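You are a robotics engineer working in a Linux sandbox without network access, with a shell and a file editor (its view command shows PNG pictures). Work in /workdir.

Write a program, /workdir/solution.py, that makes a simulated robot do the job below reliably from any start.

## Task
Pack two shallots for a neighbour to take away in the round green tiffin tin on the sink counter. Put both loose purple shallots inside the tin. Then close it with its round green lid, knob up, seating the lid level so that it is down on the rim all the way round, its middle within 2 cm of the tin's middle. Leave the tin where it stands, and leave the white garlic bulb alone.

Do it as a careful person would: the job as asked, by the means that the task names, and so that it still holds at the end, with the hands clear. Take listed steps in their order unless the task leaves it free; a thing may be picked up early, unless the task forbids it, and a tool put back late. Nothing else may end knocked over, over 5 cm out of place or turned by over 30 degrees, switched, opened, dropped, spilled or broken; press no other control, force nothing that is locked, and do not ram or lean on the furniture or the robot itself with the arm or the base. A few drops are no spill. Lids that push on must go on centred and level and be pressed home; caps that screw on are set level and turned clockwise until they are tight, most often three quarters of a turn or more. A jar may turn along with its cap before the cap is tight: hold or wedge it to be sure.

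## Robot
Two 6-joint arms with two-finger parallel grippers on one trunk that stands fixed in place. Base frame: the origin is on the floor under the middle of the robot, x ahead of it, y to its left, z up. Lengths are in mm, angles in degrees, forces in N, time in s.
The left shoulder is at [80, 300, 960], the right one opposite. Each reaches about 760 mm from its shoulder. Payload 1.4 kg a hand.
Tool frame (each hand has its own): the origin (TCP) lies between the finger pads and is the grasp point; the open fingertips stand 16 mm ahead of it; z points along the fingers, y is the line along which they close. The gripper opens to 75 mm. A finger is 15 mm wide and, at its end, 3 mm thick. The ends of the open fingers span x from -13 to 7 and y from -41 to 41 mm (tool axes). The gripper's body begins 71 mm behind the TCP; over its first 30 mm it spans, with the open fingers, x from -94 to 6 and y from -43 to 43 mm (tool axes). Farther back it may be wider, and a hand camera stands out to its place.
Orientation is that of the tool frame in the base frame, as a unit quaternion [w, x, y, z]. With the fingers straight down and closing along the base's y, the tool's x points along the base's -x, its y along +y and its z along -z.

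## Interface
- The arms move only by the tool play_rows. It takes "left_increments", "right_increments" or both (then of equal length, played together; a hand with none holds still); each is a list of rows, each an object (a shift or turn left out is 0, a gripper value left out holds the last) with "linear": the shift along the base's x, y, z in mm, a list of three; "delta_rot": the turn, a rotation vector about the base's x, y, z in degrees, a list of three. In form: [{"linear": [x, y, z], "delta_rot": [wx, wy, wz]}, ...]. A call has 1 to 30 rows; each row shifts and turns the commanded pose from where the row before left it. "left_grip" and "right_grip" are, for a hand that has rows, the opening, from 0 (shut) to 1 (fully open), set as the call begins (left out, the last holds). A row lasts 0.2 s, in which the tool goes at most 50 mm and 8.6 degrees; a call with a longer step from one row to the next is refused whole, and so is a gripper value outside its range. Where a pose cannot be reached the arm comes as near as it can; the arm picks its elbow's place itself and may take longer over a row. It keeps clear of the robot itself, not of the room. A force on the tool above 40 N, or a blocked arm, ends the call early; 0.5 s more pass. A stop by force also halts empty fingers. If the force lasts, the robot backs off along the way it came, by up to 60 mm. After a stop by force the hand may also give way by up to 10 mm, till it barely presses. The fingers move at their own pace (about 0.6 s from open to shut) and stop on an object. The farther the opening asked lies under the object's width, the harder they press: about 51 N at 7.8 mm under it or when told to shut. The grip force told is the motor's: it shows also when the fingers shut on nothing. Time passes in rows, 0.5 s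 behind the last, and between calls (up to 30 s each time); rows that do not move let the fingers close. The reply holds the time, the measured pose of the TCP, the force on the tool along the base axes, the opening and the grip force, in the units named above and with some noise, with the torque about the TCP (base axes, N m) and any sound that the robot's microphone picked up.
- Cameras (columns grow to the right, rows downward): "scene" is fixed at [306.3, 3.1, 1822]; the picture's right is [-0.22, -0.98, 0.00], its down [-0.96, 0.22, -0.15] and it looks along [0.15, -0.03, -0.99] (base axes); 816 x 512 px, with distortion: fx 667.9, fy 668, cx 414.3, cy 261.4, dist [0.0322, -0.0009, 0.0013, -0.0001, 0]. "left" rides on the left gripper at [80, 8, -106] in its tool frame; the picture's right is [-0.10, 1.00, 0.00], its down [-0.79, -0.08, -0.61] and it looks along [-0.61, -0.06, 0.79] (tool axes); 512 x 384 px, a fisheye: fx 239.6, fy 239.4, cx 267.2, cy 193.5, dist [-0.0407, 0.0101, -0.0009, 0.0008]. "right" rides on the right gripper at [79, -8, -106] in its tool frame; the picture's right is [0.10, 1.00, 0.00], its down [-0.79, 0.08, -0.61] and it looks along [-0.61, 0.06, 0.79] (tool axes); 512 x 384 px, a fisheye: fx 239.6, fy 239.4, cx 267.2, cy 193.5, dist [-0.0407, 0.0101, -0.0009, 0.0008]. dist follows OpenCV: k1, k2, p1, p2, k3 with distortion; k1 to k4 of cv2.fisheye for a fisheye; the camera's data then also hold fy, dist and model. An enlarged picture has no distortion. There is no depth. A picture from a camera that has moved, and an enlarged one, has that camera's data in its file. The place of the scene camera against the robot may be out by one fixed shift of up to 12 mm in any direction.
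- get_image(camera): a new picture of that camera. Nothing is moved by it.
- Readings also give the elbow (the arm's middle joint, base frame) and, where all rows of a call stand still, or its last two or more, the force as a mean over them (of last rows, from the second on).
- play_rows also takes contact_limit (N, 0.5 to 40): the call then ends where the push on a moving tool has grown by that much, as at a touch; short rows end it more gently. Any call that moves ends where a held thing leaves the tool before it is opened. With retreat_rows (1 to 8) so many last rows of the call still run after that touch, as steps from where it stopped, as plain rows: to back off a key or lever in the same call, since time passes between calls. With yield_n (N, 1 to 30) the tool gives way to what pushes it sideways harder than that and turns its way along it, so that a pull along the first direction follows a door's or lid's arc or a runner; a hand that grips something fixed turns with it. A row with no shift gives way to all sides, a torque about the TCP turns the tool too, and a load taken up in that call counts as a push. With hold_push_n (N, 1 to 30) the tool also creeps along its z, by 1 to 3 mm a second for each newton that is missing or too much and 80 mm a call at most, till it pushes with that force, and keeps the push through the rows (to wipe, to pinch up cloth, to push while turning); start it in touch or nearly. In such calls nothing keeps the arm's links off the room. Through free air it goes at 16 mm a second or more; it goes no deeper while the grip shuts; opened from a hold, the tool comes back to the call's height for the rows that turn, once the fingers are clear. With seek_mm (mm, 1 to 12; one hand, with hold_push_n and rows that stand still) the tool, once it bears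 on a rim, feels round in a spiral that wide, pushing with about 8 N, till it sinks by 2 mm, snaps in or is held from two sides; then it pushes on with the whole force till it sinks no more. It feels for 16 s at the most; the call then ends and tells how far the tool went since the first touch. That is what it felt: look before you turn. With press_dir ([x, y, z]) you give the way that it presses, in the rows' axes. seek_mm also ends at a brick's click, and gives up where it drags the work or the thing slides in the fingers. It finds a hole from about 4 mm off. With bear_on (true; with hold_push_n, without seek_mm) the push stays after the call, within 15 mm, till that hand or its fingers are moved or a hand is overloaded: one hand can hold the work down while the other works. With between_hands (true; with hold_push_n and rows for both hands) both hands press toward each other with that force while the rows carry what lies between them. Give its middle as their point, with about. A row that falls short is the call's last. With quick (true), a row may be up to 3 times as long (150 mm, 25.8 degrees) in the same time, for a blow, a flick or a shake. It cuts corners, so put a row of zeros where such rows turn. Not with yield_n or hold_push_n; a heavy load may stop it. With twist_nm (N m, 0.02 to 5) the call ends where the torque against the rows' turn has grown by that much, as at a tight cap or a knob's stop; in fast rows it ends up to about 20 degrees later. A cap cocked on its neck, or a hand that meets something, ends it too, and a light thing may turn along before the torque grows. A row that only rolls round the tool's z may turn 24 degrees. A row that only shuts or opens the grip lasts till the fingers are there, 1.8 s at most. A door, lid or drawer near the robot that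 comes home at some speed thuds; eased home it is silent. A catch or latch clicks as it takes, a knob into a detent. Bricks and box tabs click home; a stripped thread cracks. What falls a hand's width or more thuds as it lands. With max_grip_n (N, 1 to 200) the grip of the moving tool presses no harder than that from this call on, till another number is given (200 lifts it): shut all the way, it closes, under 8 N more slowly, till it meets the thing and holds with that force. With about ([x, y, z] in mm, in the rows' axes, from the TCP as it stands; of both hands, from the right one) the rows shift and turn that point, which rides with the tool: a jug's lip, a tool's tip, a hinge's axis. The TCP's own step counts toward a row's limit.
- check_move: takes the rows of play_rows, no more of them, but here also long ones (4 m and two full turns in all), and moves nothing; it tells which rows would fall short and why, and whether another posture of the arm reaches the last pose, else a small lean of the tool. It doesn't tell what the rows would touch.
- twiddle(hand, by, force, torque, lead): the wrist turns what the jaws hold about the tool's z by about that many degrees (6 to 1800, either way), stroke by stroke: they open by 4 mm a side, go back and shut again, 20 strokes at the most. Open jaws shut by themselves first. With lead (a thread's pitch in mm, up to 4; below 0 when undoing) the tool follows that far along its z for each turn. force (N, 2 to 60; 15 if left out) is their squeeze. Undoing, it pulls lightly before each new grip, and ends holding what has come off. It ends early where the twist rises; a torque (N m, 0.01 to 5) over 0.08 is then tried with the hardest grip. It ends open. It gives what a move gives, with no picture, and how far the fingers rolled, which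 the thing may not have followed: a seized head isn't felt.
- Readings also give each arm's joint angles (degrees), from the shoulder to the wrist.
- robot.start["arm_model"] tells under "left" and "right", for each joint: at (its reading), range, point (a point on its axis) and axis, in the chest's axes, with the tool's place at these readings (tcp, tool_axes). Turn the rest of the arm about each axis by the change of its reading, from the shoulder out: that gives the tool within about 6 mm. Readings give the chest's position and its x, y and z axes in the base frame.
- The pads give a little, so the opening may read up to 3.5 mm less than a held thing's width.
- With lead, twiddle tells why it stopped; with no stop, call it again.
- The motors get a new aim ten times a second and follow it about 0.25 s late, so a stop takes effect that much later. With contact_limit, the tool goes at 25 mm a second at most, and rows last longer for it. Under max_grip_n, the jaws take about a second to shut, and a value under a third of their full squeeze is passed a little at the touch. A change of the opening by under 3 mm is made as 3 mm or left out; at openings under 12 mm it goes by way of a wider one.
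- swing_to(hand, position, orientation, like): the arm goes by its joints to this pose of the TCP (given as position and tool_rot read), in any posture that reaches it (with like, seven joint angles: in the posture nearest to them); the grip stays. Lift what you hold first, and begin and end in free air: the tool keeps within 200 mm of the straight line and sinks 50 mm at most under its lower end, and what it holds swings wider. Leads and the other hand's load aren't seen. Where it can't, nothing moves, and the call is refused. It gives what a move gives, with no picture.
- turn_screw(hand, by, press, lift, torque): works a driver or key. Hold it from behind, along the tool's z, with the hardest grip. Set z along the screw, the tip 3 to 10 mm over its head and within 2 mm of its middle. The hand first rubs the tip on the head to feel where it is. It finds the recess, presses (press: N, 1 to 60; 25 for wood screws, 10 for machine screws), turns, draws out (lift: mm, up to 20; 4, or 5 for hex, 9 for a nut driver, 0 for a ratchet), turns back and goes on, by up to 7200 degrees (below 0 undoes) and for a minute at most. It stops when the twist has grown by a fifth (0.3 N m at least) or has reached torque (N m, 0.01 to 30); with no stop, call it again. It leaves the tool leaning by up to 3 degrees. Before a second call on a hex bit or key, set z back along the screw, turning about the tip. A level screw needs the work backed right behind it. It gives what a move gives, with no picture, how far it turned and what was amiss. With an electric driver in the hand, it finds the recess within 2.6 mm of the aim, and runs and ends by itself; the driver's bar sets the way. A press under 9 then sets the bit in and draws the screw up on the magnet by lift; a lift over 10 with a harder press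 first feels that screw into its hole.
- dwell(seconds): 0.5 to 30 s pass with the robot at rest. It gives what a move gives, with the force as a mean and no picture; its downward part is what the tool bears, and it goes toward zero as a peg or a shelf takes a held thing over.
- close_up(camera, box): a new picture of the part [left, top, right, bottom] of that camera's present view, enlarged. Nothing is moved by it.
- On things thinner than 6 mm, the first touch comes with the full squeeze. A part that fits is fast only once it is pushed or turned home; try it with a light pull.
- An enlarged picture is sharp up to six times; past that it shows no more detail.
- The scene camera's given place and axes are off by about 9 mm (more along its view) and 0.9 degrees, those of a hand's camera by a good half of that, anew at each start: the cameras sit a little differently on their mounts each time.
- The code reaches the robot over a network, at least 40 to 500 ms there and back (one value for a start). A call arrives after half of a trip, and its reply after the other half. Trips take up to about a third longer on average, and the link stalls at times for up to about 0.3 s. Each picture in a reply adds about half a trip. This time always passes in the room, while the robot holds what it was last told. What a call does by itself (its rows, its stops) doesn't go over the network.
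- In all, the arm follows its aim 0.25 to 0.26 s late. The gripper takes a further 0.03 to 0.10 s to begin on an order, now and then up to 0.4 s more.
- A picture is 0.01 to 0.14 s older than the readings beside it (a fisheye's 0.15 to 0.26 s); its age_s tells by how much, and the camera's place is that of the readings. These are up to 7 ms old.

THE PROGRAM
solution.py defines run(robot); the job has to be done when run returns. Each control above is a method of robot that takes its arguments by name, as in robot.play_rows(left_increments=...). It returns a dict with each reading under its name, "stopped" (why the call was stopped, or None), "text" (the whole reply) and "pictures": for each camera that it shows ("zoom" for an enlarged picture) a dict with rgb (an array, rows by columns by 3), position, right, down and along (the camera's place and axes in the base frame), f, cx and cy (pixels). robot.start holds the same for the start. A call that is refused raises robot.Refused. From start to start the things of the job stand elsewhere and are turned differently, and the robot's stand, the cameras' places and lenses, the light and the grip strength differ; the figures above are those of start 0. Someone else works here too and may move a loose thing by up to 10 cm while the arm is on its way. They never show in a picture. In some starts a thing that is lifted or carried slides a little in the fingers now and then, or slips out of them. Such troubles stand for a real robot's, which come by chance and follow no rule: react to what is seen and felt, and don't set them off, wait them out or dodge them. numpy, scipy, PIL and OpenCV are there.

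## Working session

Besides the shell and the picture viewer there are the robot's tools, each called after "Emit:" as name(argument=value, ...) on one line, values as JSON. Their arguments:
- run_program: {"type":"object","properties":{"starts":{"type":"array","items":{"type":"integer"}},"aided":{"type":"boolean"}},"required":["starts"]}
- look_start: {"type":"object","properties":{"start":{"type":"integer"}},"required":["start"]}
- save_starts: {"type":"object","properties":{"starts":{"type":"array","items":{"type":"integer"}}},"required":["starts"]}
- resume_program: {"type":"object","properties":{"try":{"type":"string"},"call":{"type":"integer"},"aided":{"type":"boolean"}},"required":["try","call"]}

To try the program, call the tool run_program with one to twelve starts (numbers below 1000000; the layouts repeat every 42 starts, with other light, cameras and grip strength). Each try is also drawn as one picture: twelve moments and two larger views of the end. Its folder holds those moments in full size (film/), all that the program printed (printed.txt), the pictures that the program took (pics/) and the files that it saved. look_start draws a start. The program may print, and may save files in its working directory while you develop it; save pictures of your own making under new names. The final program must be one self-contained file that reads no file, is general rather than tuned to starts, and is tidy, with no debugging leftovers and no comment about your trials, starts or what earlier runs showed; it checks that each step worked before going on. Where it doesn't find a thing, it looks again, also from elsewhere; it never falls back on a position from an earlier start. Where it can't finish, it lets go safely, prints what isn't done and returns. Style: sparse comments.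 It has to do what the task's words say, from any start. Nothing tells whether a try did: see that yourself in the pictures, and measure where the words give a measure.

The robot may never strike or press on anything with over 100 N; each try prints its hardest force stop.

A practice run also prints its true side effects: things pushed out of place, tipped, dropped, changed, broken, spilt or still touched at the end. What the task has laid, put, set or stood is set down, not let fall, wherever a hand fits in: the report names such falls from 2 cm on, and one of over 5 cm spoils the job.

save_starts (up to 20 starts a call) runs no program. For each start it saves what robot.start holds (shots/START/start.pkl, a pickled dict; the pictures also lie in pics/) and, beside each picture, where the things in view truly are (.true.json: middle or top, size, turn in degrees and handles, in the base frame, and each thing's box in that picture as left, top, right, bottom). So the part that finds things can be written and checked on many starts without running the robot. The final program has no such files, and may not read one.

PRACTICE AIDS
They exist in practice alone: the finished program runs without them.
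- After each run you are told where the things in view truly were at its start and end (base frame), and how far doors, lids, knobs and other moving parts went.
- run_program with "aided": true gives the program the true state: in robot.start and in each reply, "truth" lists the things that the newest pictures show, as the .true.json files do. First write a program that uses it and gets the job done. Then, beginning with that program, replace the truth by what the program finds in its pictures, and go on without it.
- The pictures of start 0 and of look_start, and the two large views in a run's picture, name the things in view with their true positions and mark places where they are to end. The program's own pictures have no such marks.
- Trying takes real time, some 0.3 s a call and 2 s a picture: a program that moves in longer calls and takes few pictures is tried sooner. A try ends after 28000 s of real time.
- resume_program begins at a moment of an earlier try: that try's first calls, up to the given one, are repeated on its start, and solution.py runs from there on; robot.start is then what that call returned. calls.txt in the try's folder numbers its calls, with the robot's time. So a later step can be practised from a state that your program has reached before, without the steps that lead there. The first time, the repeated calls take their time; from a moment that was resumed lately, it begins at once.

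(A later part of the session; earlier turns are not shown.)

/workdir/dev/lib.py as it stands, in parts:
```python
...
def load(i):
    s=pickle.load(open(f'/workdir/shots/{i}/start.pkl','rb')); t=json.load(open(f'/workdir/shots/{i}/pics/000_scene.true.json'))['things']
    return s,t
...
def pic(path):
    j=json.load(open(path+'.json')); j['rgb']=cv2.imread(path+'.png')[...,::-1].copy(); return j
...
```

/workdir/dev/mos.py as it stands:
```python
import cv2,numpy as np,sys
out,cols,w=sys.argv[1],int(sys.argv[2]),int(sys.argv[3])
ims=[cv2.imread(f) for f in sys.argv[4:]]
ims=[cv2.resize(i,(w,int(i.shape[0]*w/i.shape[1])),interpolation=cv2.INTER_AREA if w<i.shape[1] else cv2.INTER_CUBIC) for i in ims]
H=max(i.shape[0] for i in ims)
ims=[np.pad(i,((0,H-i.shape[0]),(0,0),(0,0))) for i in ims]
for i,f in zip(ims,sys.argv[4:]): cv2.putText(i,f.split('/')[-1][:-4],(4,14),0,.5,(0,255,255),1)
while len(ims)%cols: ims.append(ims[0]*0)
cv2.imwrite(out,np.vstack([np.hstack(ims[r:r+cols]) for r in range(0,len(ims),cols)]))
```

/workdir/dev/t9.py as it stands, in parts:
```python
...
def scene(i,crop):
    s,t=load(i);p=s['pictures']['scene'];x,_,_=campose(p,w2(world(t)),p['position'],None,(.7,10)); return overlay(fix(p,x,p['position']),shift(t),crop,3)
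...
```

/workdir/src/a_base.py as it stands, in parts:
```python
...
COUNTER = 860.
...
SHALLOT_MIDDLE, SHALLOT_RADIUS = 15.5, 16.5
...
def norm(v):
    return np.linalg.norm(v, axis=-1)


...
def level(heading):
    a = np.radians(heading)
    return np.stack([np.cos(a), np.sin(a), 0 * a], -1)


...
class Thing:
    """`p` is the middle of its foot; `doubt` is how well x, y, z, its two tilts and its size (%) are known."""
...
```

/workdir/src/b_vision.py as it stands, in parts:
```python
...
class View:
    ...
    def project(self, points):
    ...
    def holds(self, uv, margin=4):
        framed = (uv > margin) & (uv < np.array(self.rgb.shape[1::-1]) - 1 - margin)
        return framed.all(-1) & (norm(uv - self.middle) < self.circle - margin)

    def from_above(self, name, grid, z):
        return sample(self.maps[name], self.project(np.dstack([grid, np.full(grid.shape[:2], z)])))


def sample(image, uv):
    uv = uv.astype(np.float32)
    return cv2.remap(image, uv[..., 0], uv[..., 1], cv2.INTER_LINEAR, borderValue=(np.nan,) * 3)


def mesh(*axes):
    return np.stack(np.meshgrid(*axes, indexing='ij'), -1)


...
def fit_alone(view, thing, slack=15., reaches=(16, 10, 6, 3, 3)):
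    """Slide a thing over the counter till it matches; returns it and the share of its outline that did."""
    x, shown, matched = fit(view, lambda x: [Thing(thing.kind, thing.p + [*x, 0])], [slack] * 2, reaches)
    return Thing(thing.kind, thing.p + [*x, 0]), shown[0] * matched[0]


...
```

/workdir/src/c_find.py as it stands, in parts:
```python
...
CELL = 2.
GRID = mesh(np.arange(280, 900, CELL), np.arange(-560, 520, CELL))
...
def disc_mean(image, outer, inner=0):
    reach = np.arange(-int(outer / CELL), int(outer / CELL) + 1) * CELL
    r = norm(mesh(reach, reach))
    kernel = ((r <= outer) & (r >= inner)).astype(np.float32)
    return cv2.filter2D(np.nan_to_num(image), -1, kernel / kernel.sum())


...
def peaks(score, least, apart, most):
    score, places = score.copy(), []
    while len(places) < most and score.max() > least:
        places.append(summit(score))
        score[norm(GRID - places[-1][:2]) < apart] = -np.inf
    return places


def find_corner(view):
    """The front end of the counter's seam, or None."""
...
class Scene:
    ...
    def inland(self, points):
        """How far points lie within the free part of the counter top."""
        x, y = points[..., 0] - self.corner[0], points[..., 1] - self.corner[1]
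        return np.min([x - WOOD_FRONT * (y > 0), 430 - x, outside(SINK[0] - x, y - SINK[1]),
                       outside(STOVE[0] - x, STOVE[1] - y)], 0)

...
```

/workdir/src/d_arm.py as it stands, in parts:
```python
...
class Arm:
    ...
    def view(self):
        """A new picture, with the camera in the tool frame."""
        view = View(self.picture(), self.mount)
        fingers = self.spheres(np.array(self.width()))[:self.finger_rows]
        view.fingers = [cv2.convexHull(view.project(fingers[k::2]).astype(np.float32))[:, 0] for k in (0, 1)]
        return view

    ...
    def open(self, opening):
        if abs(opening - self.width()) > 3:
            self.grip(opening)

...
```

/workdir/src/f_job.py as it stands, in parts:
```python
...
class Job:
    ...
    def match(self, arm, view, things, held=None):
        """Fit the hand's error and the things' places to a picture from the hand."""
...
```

View /tmp/m.jpg

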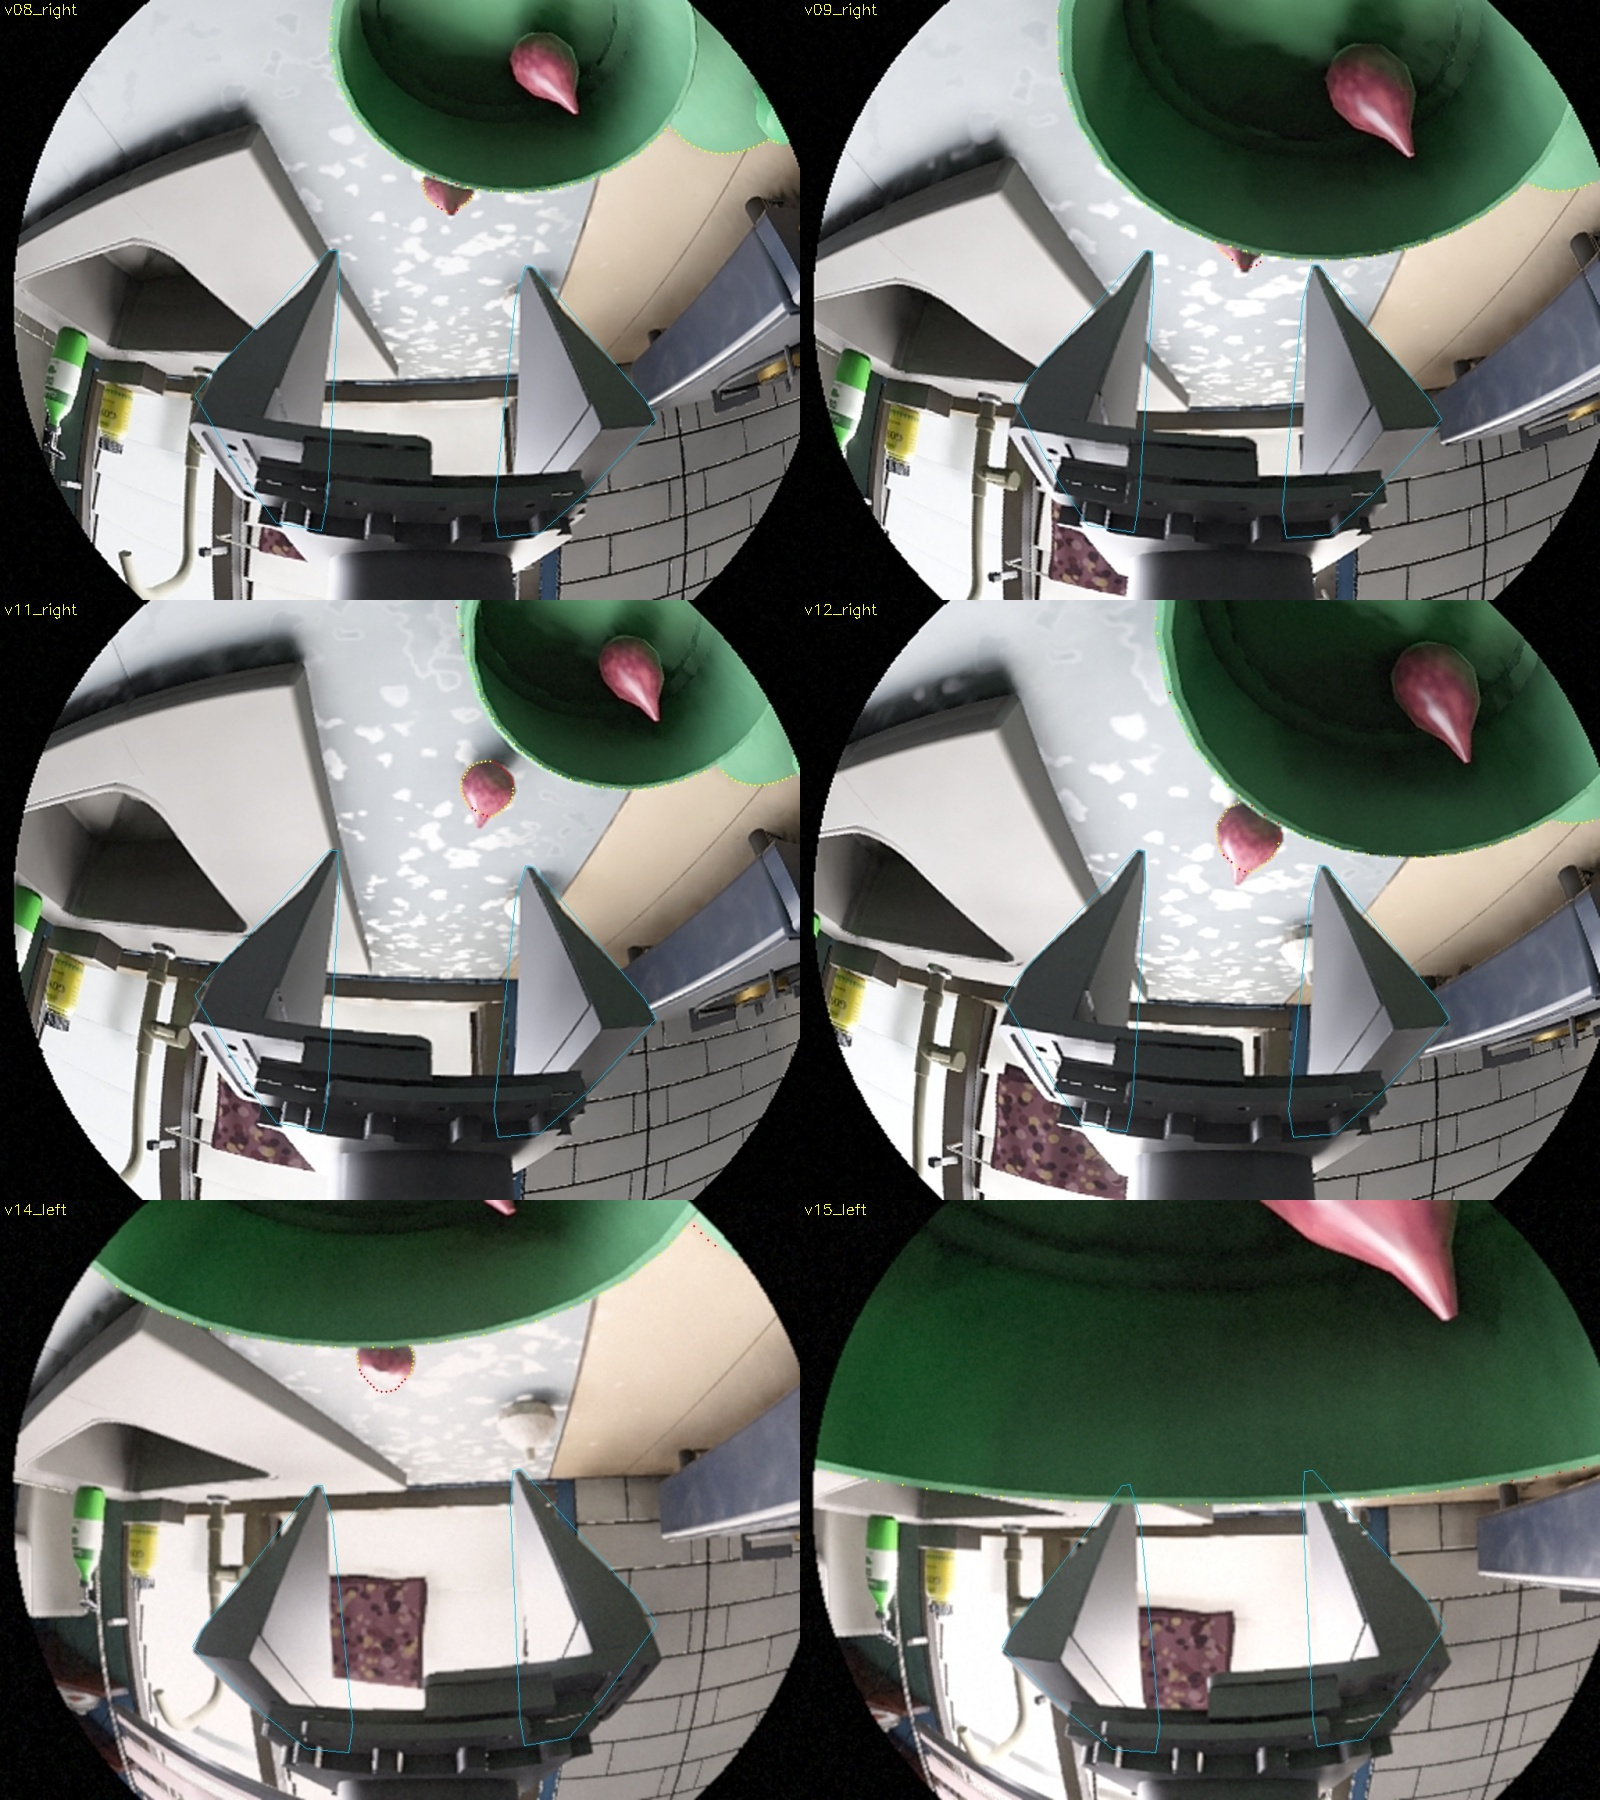

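```bash
cd /workdir; cat > dev/v5.py <<'E'
import re,glob,sys,numpy as np
np.set_printoptions(suppress=True,precision=1,linewidth=200)
def arr(s): return np.array([float(x) for x in s.replace(',',' ').split()])
for f in sorted(glob.glob(sys.argv[1]+'*/dbg.txt')):
    last=None
    for l in open(f):
        m=re.match(r'\s+glide t (\S+) to \[(.*?)\] err \[(.*?)\] \[.*?\] F \[(.*?)\] w \S+ (\S*) ?calls (\d+)',l)
        if m: last=(arr(m[2]),arr(m[3]),arr(m[4]),m[5],m[6]); continue
        m=re.match(r'\s+grip \((.*?)\) w (\S+) \S+ at \[(.*?)\] F \[(.*?)\]',l)
        if m and last is not None:
            print(f[9:17],'shut' if m[1].startswith('0') else 'open',last[0].round(),'err',last[1],'F',last[2],last[3],last[4],'drift',arr(m[3])-last[0]-last[1])
        last=None
E
python3 dev/v5.py runs/009; cat dev/t8.py | head -70
```

```text
start0/d shut [ 513. -250.  881.] err [-0.1  0.8  0.8] F [-0.6  0.   2.4] 1.5 1 drift [-0.4  0.4 -1.3]
start0/d open [ 590. -108.  891.] err [ 1.2 -0.5  1.8] F [-0.2  0.3  1.7]  1 drift [ 0.3  0.1 -0.3]
start0/d shut [643.  89. 884.] err [-1.8 -0.6 -1.1] F [-2.8 -2.2 -1.9] 1.5 4 drift [ 1.3 -0.3  0.8]
start0/d open [ 570. -116.  896.] err [1.5 0.8 4.7] F [-7.7 -3.1 -1.7]  1 drift [2.7 0.8 0.6]
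start0/d shut [489. 100. 903.] err [-0.2 -0.4  1.3] F [-0.7 -0.1  1.7] 1.5 1 drift [ 0.  -0.  -0.4]
start1/d shut [661.  78. 882.] err [0.8 0.9 0.5] F [-5.3  2.1 -0.4] 1.5 2 drift [ 2.8 -2.6 -2.9]
start1/d open [494. -58. 890.] err [ 0.7 -0.2  0.4] F [ 1.5 -0.3  2.1]  1 drift [-0.5  0.3 -1.1]
start1/d shut [ 507. -171.  887.] err [0.7 0.3 0. ] F [-1.  -0.1  1.7] 1.5 1 drift [ 3.5 13.2 -1.8]
start1/d open [ 507. -171.  887.] err [-1.1  0.1 -0.5] F [ 0.4 -0.1  1.1]  1 drift [-0.2 -3.  -0.3]
start1/d shut [ 495. -170.  887.] err [ 0.3 -0.5  1. ] F [-0.3  0.3  2.3] 1.5 1 drift [-1.  -0.2 -2.1]
start1/d open [460. -48. 895.] err [1.6 1.5 1.5] F [-10.1  -6.6  -3.1]  1 drift [0.  0.  0.2]
start1/d shut [492. 156. 903.] err [ 0.4 -0.6 -0.8] F [-1.  -0.7  2. ] 1.5 2 drift [ 2.9  2.9 -2.3]
start1/d shut [473. -52. 960.] err [0.9 1.3 3.5] F [3.1 2.9 0.9] 1.5 4 drift [-0.6  0.8  0.2]
start2/d shut [ 444. -172.  880.] err [-1.1 -0.8 -0.3] F [ 0.7  1.  -1.8] 1.5 3 drift [-0.1  0.3  0.9]
start2/d open [448.  17. 891.] err [-1.7 -0.2  0.6] F [ 0.  -0.6  0.9]  1 drift [ 0.7 -0.6 -1.8]
start2/d shut [536. -24. 884.] err [-0.9 -0.1 -0.2] F [10.1  6.   1.1] 1.5 4 drift [1.5 0.2 6.4]
start2/d open [499. -33. 964.] err [ 0.3 -0.3  6.4] F [-10.7  -7.3  -5.3]  1 drift [0.2 0.  0.4]
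start2/d shut [551. -28. 884.] err [-0.2  0.2  0.9] F [-4.6 -2.8  0. ] 1.5 2 drift [-0.2 -0.7 -5. ]
start2/d open [524. -61. 964.] err [-1.8  0.1  0.9] F [ 0.4  0.8 -1.4]  1 drift [0.1 0.1 2.9]
start2/d shut [572. -35. 882.] err [-0.4  0.9  0.3] F [-6.3  5.2 -0.2] 1.5 1 drift [ 3.4 -0.9 -1.4]
start2/d open [426.   2. 892.] err [-1.6  0.5  0. ] F [-0.1  0.3  1.8]  1 drift [ 0.2 -0.2 -0.5]
start2/d shut [477. 239. 903.] err [ 0.9 -1.2 -1.4] F [-2.8  1.7 -0.3] 1.5 4 drift [0.2 0.1 0.1]
start5/d shut [493. -40. 881.] err [-0.7 -0.7 -0.3] F [0.1 0.1 1.6] 1.5 1 drift [-0.1  0.3 -1.4]
start5/d open [624. -84. 889.] err [0.1 0.6 1.8] F [ 0.2 -0.2  2.3]  1 drift [ 0.3  0.1 -0.2]
start5/d shut [ 439. -320.  882.] err [-0.3  0.4  1.1] F [0.7 0.5 1.7] 1.5 1 drift [-1.6  0.9 -3.7]
start5/d open [600. -97. 892.] err [-2.3 -1.8 -3.8] F [-14.2  -4.8  -2.3]  1 drift [0.2 1.1 0.1]
start5/d shut [483.  96. 903.] err [-0.  -1.2 -0.8] F [ 0.  -0.4 -2.2] 1.5 2 drift [1.7 0.9 1.4]
from t4 import *
from scipy.optimize import least_squares
for st,h,x,arm,dbg,objs,pic in pickle.load(open('/tmp/all.pkl','rb'))[:12:2]:
    R=quat2R(arm[h+'_tool_rot']); print(h,(R.T@(pic['position']-arm[h+'_position'])).round(1),end=' ')
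print()
def intool(p,c,R):
    o=dict(p); o['position']=R.T@(p['position']-c)
    for k in('right','down','along'): o[k]=R.T@p[k]
    return o
data=[]
for i in range(60):
    s,t=load(i)
    for h in('left','right'): data.append(intool(s['pictures'][h],np.array(s[h+'_position']),quat2R(s[h+'_tool_rot'])))
for st,h,x,arm,dbg,objs,pic in pickle.load(open('/tmp/all.pkl','rb'))[::2]: data.append(intool(pic,np.array(arm[h+'_position']),quat2R(arm[h+'_tool_rot'])))
print('given mount sd',np.std([d['position']*[1,np.sign(d['position'][1]),1] for d in data[:120]],0).round(1))
def lines(v):
    yi=lambda z: v[0]+(v[1]-v[0])*(16-z)/76
    E1=[(6,yi(z),z) for z in(10,-55)]
    E2=[(6,y,z) for y,z in zip(v[2:7],(14,-5,-25,-42,-56))]
    E3=[(x,yi(z),z) for x,z in zip(v[7:10],(12,-10,-30))]
    E4=[(6,45,v[10]),(6,58,v[10])]
    return E1,E2,E3,E4
def points(v):
    P=[];T=[]
    for L,k in zip(lines(v),(10,4,6,6)):
        L=np.array(L,float)
        for a,b in zip(L,L[1:]):
            for t in (np.arange(k)+.5)/k: P.append(a+(b-a)*t);T.append(unit(b-a))
    P=np.array(P);T=np.array(T)
    return np.vstack([P,P*[1,-1,1]]),np.vstack([T,T*[1,-1,1]])
def grad(p):
    if 'gx' not in p:
        g=cv2.GaussianBlur(np.sqrt(p['rgb'].astype(np.float32).mean(2)+4),(0,0),1.)
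        p['gy'],p['gx']=np.gradient(g)
def strength(p,uv,n):
    return np.sqrt(np.abs(np.nan_to_num(sample(p['gx'],uv)*n[...,0]+sample(p['gy'],uv)*n[...,1])))
def mv(x,P): return P@rotv(x[:3]).T+x[3:]
def fit(p,v,coarse=True):
    grad(p); P,T=points(v); uv=project(p,P); d=unit(project(p,P+T)-uv); n=np.stack([d[:,1],-d[:,0]],1)
    g=np.arange(-19.5,19.6,1.5); G=np.stack(np.meshgrid(g,g,g),-1).reshape(-1,3); G=G[np.linalg.norm(G,axis=1)<21]
    sc=np.minimum(strength(p,project(p,P+G[:,None]),n),.8).mean(1)
    x=np.r_[0,0,0,G[np.argmax(sc)]]
    for reach in(4,2.5,2):
        uv=project(p,mv(x,P)); o=np.arange(-reach,reach+.1,.25)
        s=strength(p,uv[:,None]+n[:,None]*o[:,None],n[:,None]); j=s.argmax(1); ok=(j>0)&(j<len(o)-1)&(s.max(1)>.25)
        U=uv+n*o[j][:,None]
        f=lambda x: np.r_[np.sum((project(p,mv(x,P))-U)*n,1)[ok],2*x[:3]/.4,2*x[3:]/6]
        r=least_squares(f,x,loss='cauchy'); x=r.x
    return x,U,n,ok,sc.max()
v=np.array([37.3,41.3,41.1,43.7,50.3,57.7,62.7,-8.5,-29,-46.5,-62.6])
if __name__=='__main__':
  for rep in range(5):
    H=np.eye(len(v))*.3;g=np.zeros(len(v));X=[];rms=[]
    for p in data:
        x,U,n,ok,sc=fit(p,v);X.append(x)
        f=lambda v,x: np.sum((project(p,mv(x,points(v)[0]))-U)*n,1)[ok]
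        r=f(v,x);J=np.stack([(f(v+.01*e,x)-r)/.01 for e in np.eye(len(v))]+[(f(v,x+.01*e)-r)/.01 for e in np.eye(6)],1)
        w=1/(1+r**2)/4;m=len(v);rms.append((np.median(abs(r)),(abs(r)<1).sum()/len(ok)))
        A=J.T@(J*w[:,None]);b=J.T@(w*r);W=np.diag([1/.4**2]*3+[1/36]*3);A[m:,m:]+=W;b[m:]+=W@x
        K=A[:m,m:]@np.linalg.inv(A[m:,m:]);H+=A[:m,:m]-K@A[m:,:m];g+=b[:m]-K@b[m:]
    v=v-np.linalg.solve(H,g);X=np.array(X)
    print(v.round(1),'mean',X.mean(0).round(1),'sd',X.std(0).round(1),np.mean(rms,0).round(2),np.min(rms,0).round(2))
  print(X[120:].reshape(8,4,6).mean(1).round(1),X[120:].reshape(8,4,6).std(1).round(1)[:,3:].tolist(),np.sort(np.linalg.norm(X[:120,3:],axis=1)).round()[-12:])
  ims=[]
  for k in np.argsort(np.array(rms)[:,1])[[0,1,2,3,60,100]]:
    p=data[k];o=cv2.resize((255*(p['rgb']/255.)**.55).astype(np.uint8)[140:320,100:440],None,fx=2,fy=2)
    for u in project(p,mv(X[k],points(v)[0])): cv2.circle(o,tuple(((u+.5-[100,140])*2).astype(int)),1,(255,0,0),-1)
    ims.append(o)
  cv2.imwrite('/tmp/a.png',np.vstack([np.hstack(ims[r:r+3]) for r in(0,3)])[...,::-1])
```

```bash
cd /workdir; grep -nE " (116\.3|158\.5) s" runs/009_start2/calls.txt; cat > solution.py <<'E'
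import numpy as np
def run(robot):
    def show(r): print(r['t'], r['right_position'], r['right_wrist_force'], r['right_grip_width'], r['right_grip_force'], [(t['centre'], t['tilt'], t['yaw']) for t in r.get('truth', []) if t['name']=='shallot'])
    show(robot.start)
    robot.get_image(camera='right')
    robot.close_up(camera='right', box=[200,110,340,215])
    show(robot.play_rows(right_increments=[{}]*3))
    show(robot.play_rows(right_increments=[{}]*3))
    show(robot.play_rows(right_increments=[{}]*2, right_grip=.52))
    robot.close_up(camera='right', box=[200,110,340,215])
    show(robot.play_rows(right_increments=[{}]*2, right_grip=.41, max_grip_n=18))
    robot.close_up(camera='right', box=[200,110,340,215])
    show(robot.play_rows(right_increments=[{}]*8, right_grip=0, max_grip_n=18))
    robot.close_up(camera='right', box=[200,110,340,215])
    show(robot.play_rows(right_increments=[{}]*2))
E
```

```text
49:49 116.3 s play_rows
66:66 158.5 s play_rows
```

Emit:
resume_program(try="009_start2", call=66, aided=true)

```text
start 2: the program ran to its end; ended at 174 s after 11 calls; force stops 0; side effects: none; picture: runs/010_start2/film.png
truly, at the start (base frame, mm): shallot middle [543.0, -34.0, 880.0], turned -99.0 degrees; tiffin top [440.0, 0.0, 864.0], turned -90.0 degrees; shallot middle [454.0, -183.0, 881.0], turned 146.0 degrees; tiffin lid middle [448.0, 149.0, 888.0], turned 103.0 degrees; tiffin tin middle [440.0, 0.0, 890.0], turned -90.0 degrees; garlic bulb middle [700.0, 30.0, 884.0], turned -90.0 degrees
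truly, at the end (base frame, mm): shallot middle [587.0, -48.0, 873.0], turned -122.0 degrees; tiffin top [440.0, 0.0, 864.0], turned -90.0 degrees; shallot middle [463.0, 18.0, 885.0], turned -173.0 degrees; tiffin lid middle [448.0, 149.0, 888.0], turned 103.0 degrees; tiffin tin middle [440.0, 0.0, 890.0], turned -90.0 degrees; garlic bulb middle [700.0, 30.0, 884.0], turned -90.0 degrees; right stove knob middle [514.0, 353.0, 932.0], turned to -0.0 degrees (shut 0.0, open 160.0)
truly, parts that move: right stove knob turns from 0 (shut) to 160 (open) degrees: -0 at the start, -0 to -0 on the way, -0 at the end
158.5 [547.4, -31.6, 892.7] [-4.4, -3.3, -0.3] 69.7 0.0 [([559.0, -38.0, 880.0], 38, -92.0), ([463.0, 18.0, 885.0], 38, -173.0)]
160.8 [547.4, -31.6, 892.7] [-4.8, -3.6, -0.6] 69.7 0.1 [([559.0, -38.0, 880.0], 38, -92.0), ([463.0, 18.0, 885.0], 38, -173.0)]
162.2 [547.4, -31.6, 892.6] [-3.9, -2.2, -0.2] 69.7 0.0 [([559.0, -38.0, 880.0], 38, -92.0), ([463.0, 18.0, 885.0], 38, -173.0)]
165.4 [546.6, -32.0, 888.5] [-3.6, -2.3, -0.5] 38.8 0.1 [([559.0, -38.0, 880.0], 38, -92.0), ([463.0, 18.0, 885.0], 38, -173.0)]
167.3 [546.2, -32.2, 885.9] [0.5, -0.2, -0.4] 30.4 0.0 [([587.0, -48.0, 873.0], 126, -122.0), ([463.0, 18.0, 885.0], 38, -173.0)]
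171.7 [545.8, -33.1, 884.4] [-4.9, -2.1, -1.4] 0.0 42.0 [([587.0, -48.0, 873.0], 126, -122.0), ([463.0, 18.0, 885.0], 38, -173.0)]
173.4 [545.8, -33.1, 884.5] [-4.1, -2.7, -1.2] 0.0 42.1 [([587.0, -48.0, 873.0], 126, -122.0), ([463.0, 18.0, 885.0], 38, -173.0)]
```

```bash
cd /workdir; ls runs/010_start2/pics | grep png | tr '\n' ' '; python3 dev/mos.py /tmp/m.jpg 3 620 $(ls runs/010_start2/pics/*.png | tail -5)
```

```text
089_right.png 090_zoom.png 095_zoom.png 097_zoom.png 099_zoom.png 
```

View /tmp/m.jpg

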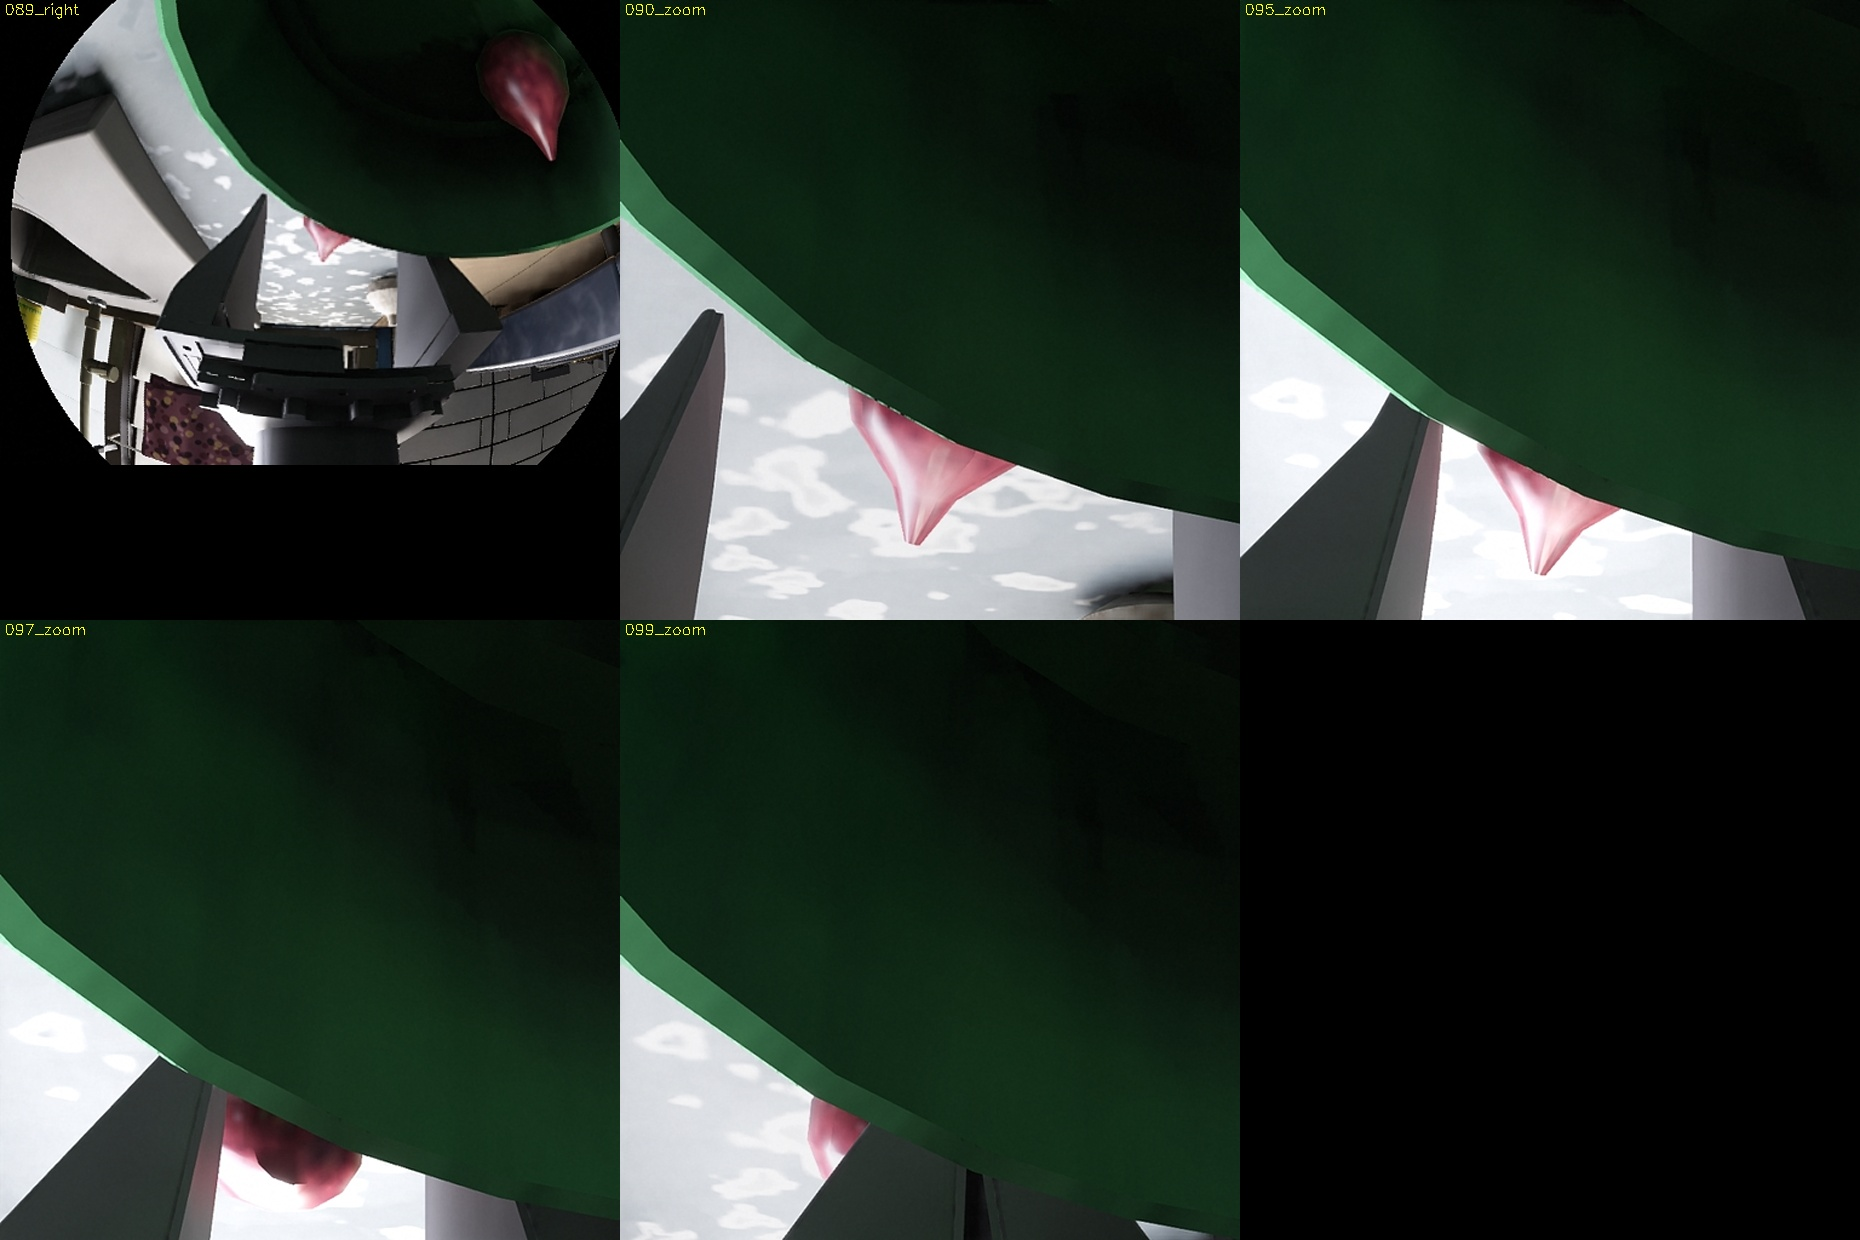

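```bash
cd /workdir; cat > dev/v6.py <<'E'
exec(open('/workdir/dev/lib.py').read())
def gscore(view,scene):
    z = COUNTER + 21
    light = cv2.GaussianBlur(view.from_above('light', GRID, z), (0, 0), .7)
    tint = view.from_above('green', GRID, z) + view.from_above('purple', GRID, z)
    cells = mesh(*map(np.arange, light.shape))[..., ::-1]
    score, count = 0, 0
    for direction in level(np.arange(0, 360, 15.))[:, :2] / CELL:
        inner, outer = (sample(light, cells + r * direction) for r in (19, 28))
        step = np.clip((inner - outer) / .25, -1, 1) * (sample(tint, cells + 28 * direction) < .3)
        score, count = score + np.nan_to_num(step), count + np.isfinite(step)
    score = score / np.maximum(count, 15)
    score[(disc_mean(tint, 18) > .15) | (scene.inland(GRID) < 20) | ~(light > np.nanmedian(light))] = 0
    return score
G=[];S=[]
items=[(i,View(load(i)[0]['pictures']['scene']),load(i)[1]) for i in range(60)]
for st in (0,1,2,5):
    for f in sorted(glob.glob(f'runs/009_start{st}/pics/*scene.png'))[1:6]: items.append((st,View(pic(f[:-4])),load(st)[1]))
for i,v,t in items:
    sc=Scene(find_corner(v)); s=gscore(v,sc); g=sc.corner[:2]+[325.5,-37.5]
    near=norm(GRID-g)<25
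    uv=v.project(np.r_[g,881])
    G.append((i,s[near].max(),s[norm(GRID-g)>45].max(),v.holds(uv[None],0)[0],v.holds(uv[None],22)[0]))
    image = v.from_above('purple', GRID, COUNTER + SHALLOT_MIDDLE); core=disc_mean(image,10)
    for p in peaks(disc_mean(image, 14) - .5 * disc_mean(image, 44, 34), .2, 29, 5):
        sh, m = fit_alone(v, Thing('shallot', p), 8., (8, 5, 3))
        k=np.unravel_index(np.argmin(norm(GRID-sh.p[:2])),core.shape)
        if sc.inland(sh.p)>-10: S.append((i,m,core[k],*sh.p[:2]))
G=np.array(G);S=np.array(S)
print('full',np.sort(G[G[:,4]>0,1])); print('edge',G[(G[:,3]>0)&(G[:,4]==0),1]); print('out',(G[:,3]==0).sum()); print('false',np.sort(G[:,2])[-20:])
print(S[np.argsort(S[:,2])][:12]); print(S[np.argsort(S[:,1])][:12])
E
python3 dev/v6.py
```

```text
full [0.46 0.49 0.57 0.63 0.64 0.64 0.64 0.64 0.64 0.65 0.65 0.66 0.66 0.66 0.66 0.69 0.69 0.7  0.71 0.73 0.73 0.74 0.74 0.76 0.77 0.78 0.78 0.78 0.79 0.79 0.79 0.81 0.81 0.81 0.81 0.82 0.82 0.83 0.83
 0.84 0.84 0.84 0.85 0.85 0.85 0.85 0.85 0.85 0.85 0.86 0.86 0.86 0.86 0.86 0.87 0.87 0.88 0.88 0.88 0.88 0.89 0.9  0.91 0.91 0.94 0.95 0.96]
edge [0.68 0.99 0.85 0.97 0.65 0.63 0.63 0.63 0.63]
out 4
false [0.76 0.76 0.77 0.77 0.77 0.78 0.79 0.8  0.81 0.81 0.81 0.82 0.83 0.83 0.84 0.86 0.86 0.87 0.93 1.  ]
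[[  47.      0.13    0.1   435.97 -294.85]
 [   5.      0.05    0.27  496.29  -14.8 ]
 [   5.      0.38    0.29  442.58 -320.51]
 [   5.      0.85    0.3   602.58  -90.97]
 [   5.      0.85    0.3   602.56  -90.9 ]
 [  36.      0.18    0.31  585.15 -169.4 ]
 [  31.      0.23    0.31  522.56 -220.8 ]
 [   1.      0.77    0.33  502.21 -168.41]
 [   2.      0.46    0.44  540.47  -24.93]
 [   2.      0.44    0.44  540.63  -25.03]
 [   2.      0.44    0.45  540.52  -25.01]
 [  52.      0.64    0.47  602.12   76.52]]
[[   5.      0.05    0.27  496.29  -14.8 ]
 [  47.      0.13    0.1   435.97 -294.85]
 [  36.      0.18    0.31  585.15 -169.4 ]
 [  31.      0.23    0.31  522.56 -220.8 ]
 [  12.      0.28    0.54  481.11 -236.59]
 [  53.      0.31    0.49  535.51 -155.94]
 [   0.      0.33    0.68  582.98 -122.49]
 [   0.      0.36    0.99  607.02 -108.1 ]
 [   0.      0.36    0.61  583.02 -122.52]
 [   5.      0.38    0.29  442.58 -320.51]
 [  42.      0.38    0.71  626.04   90.67]
 [   8.      0.44    0.71  666.16   11.76]]
```

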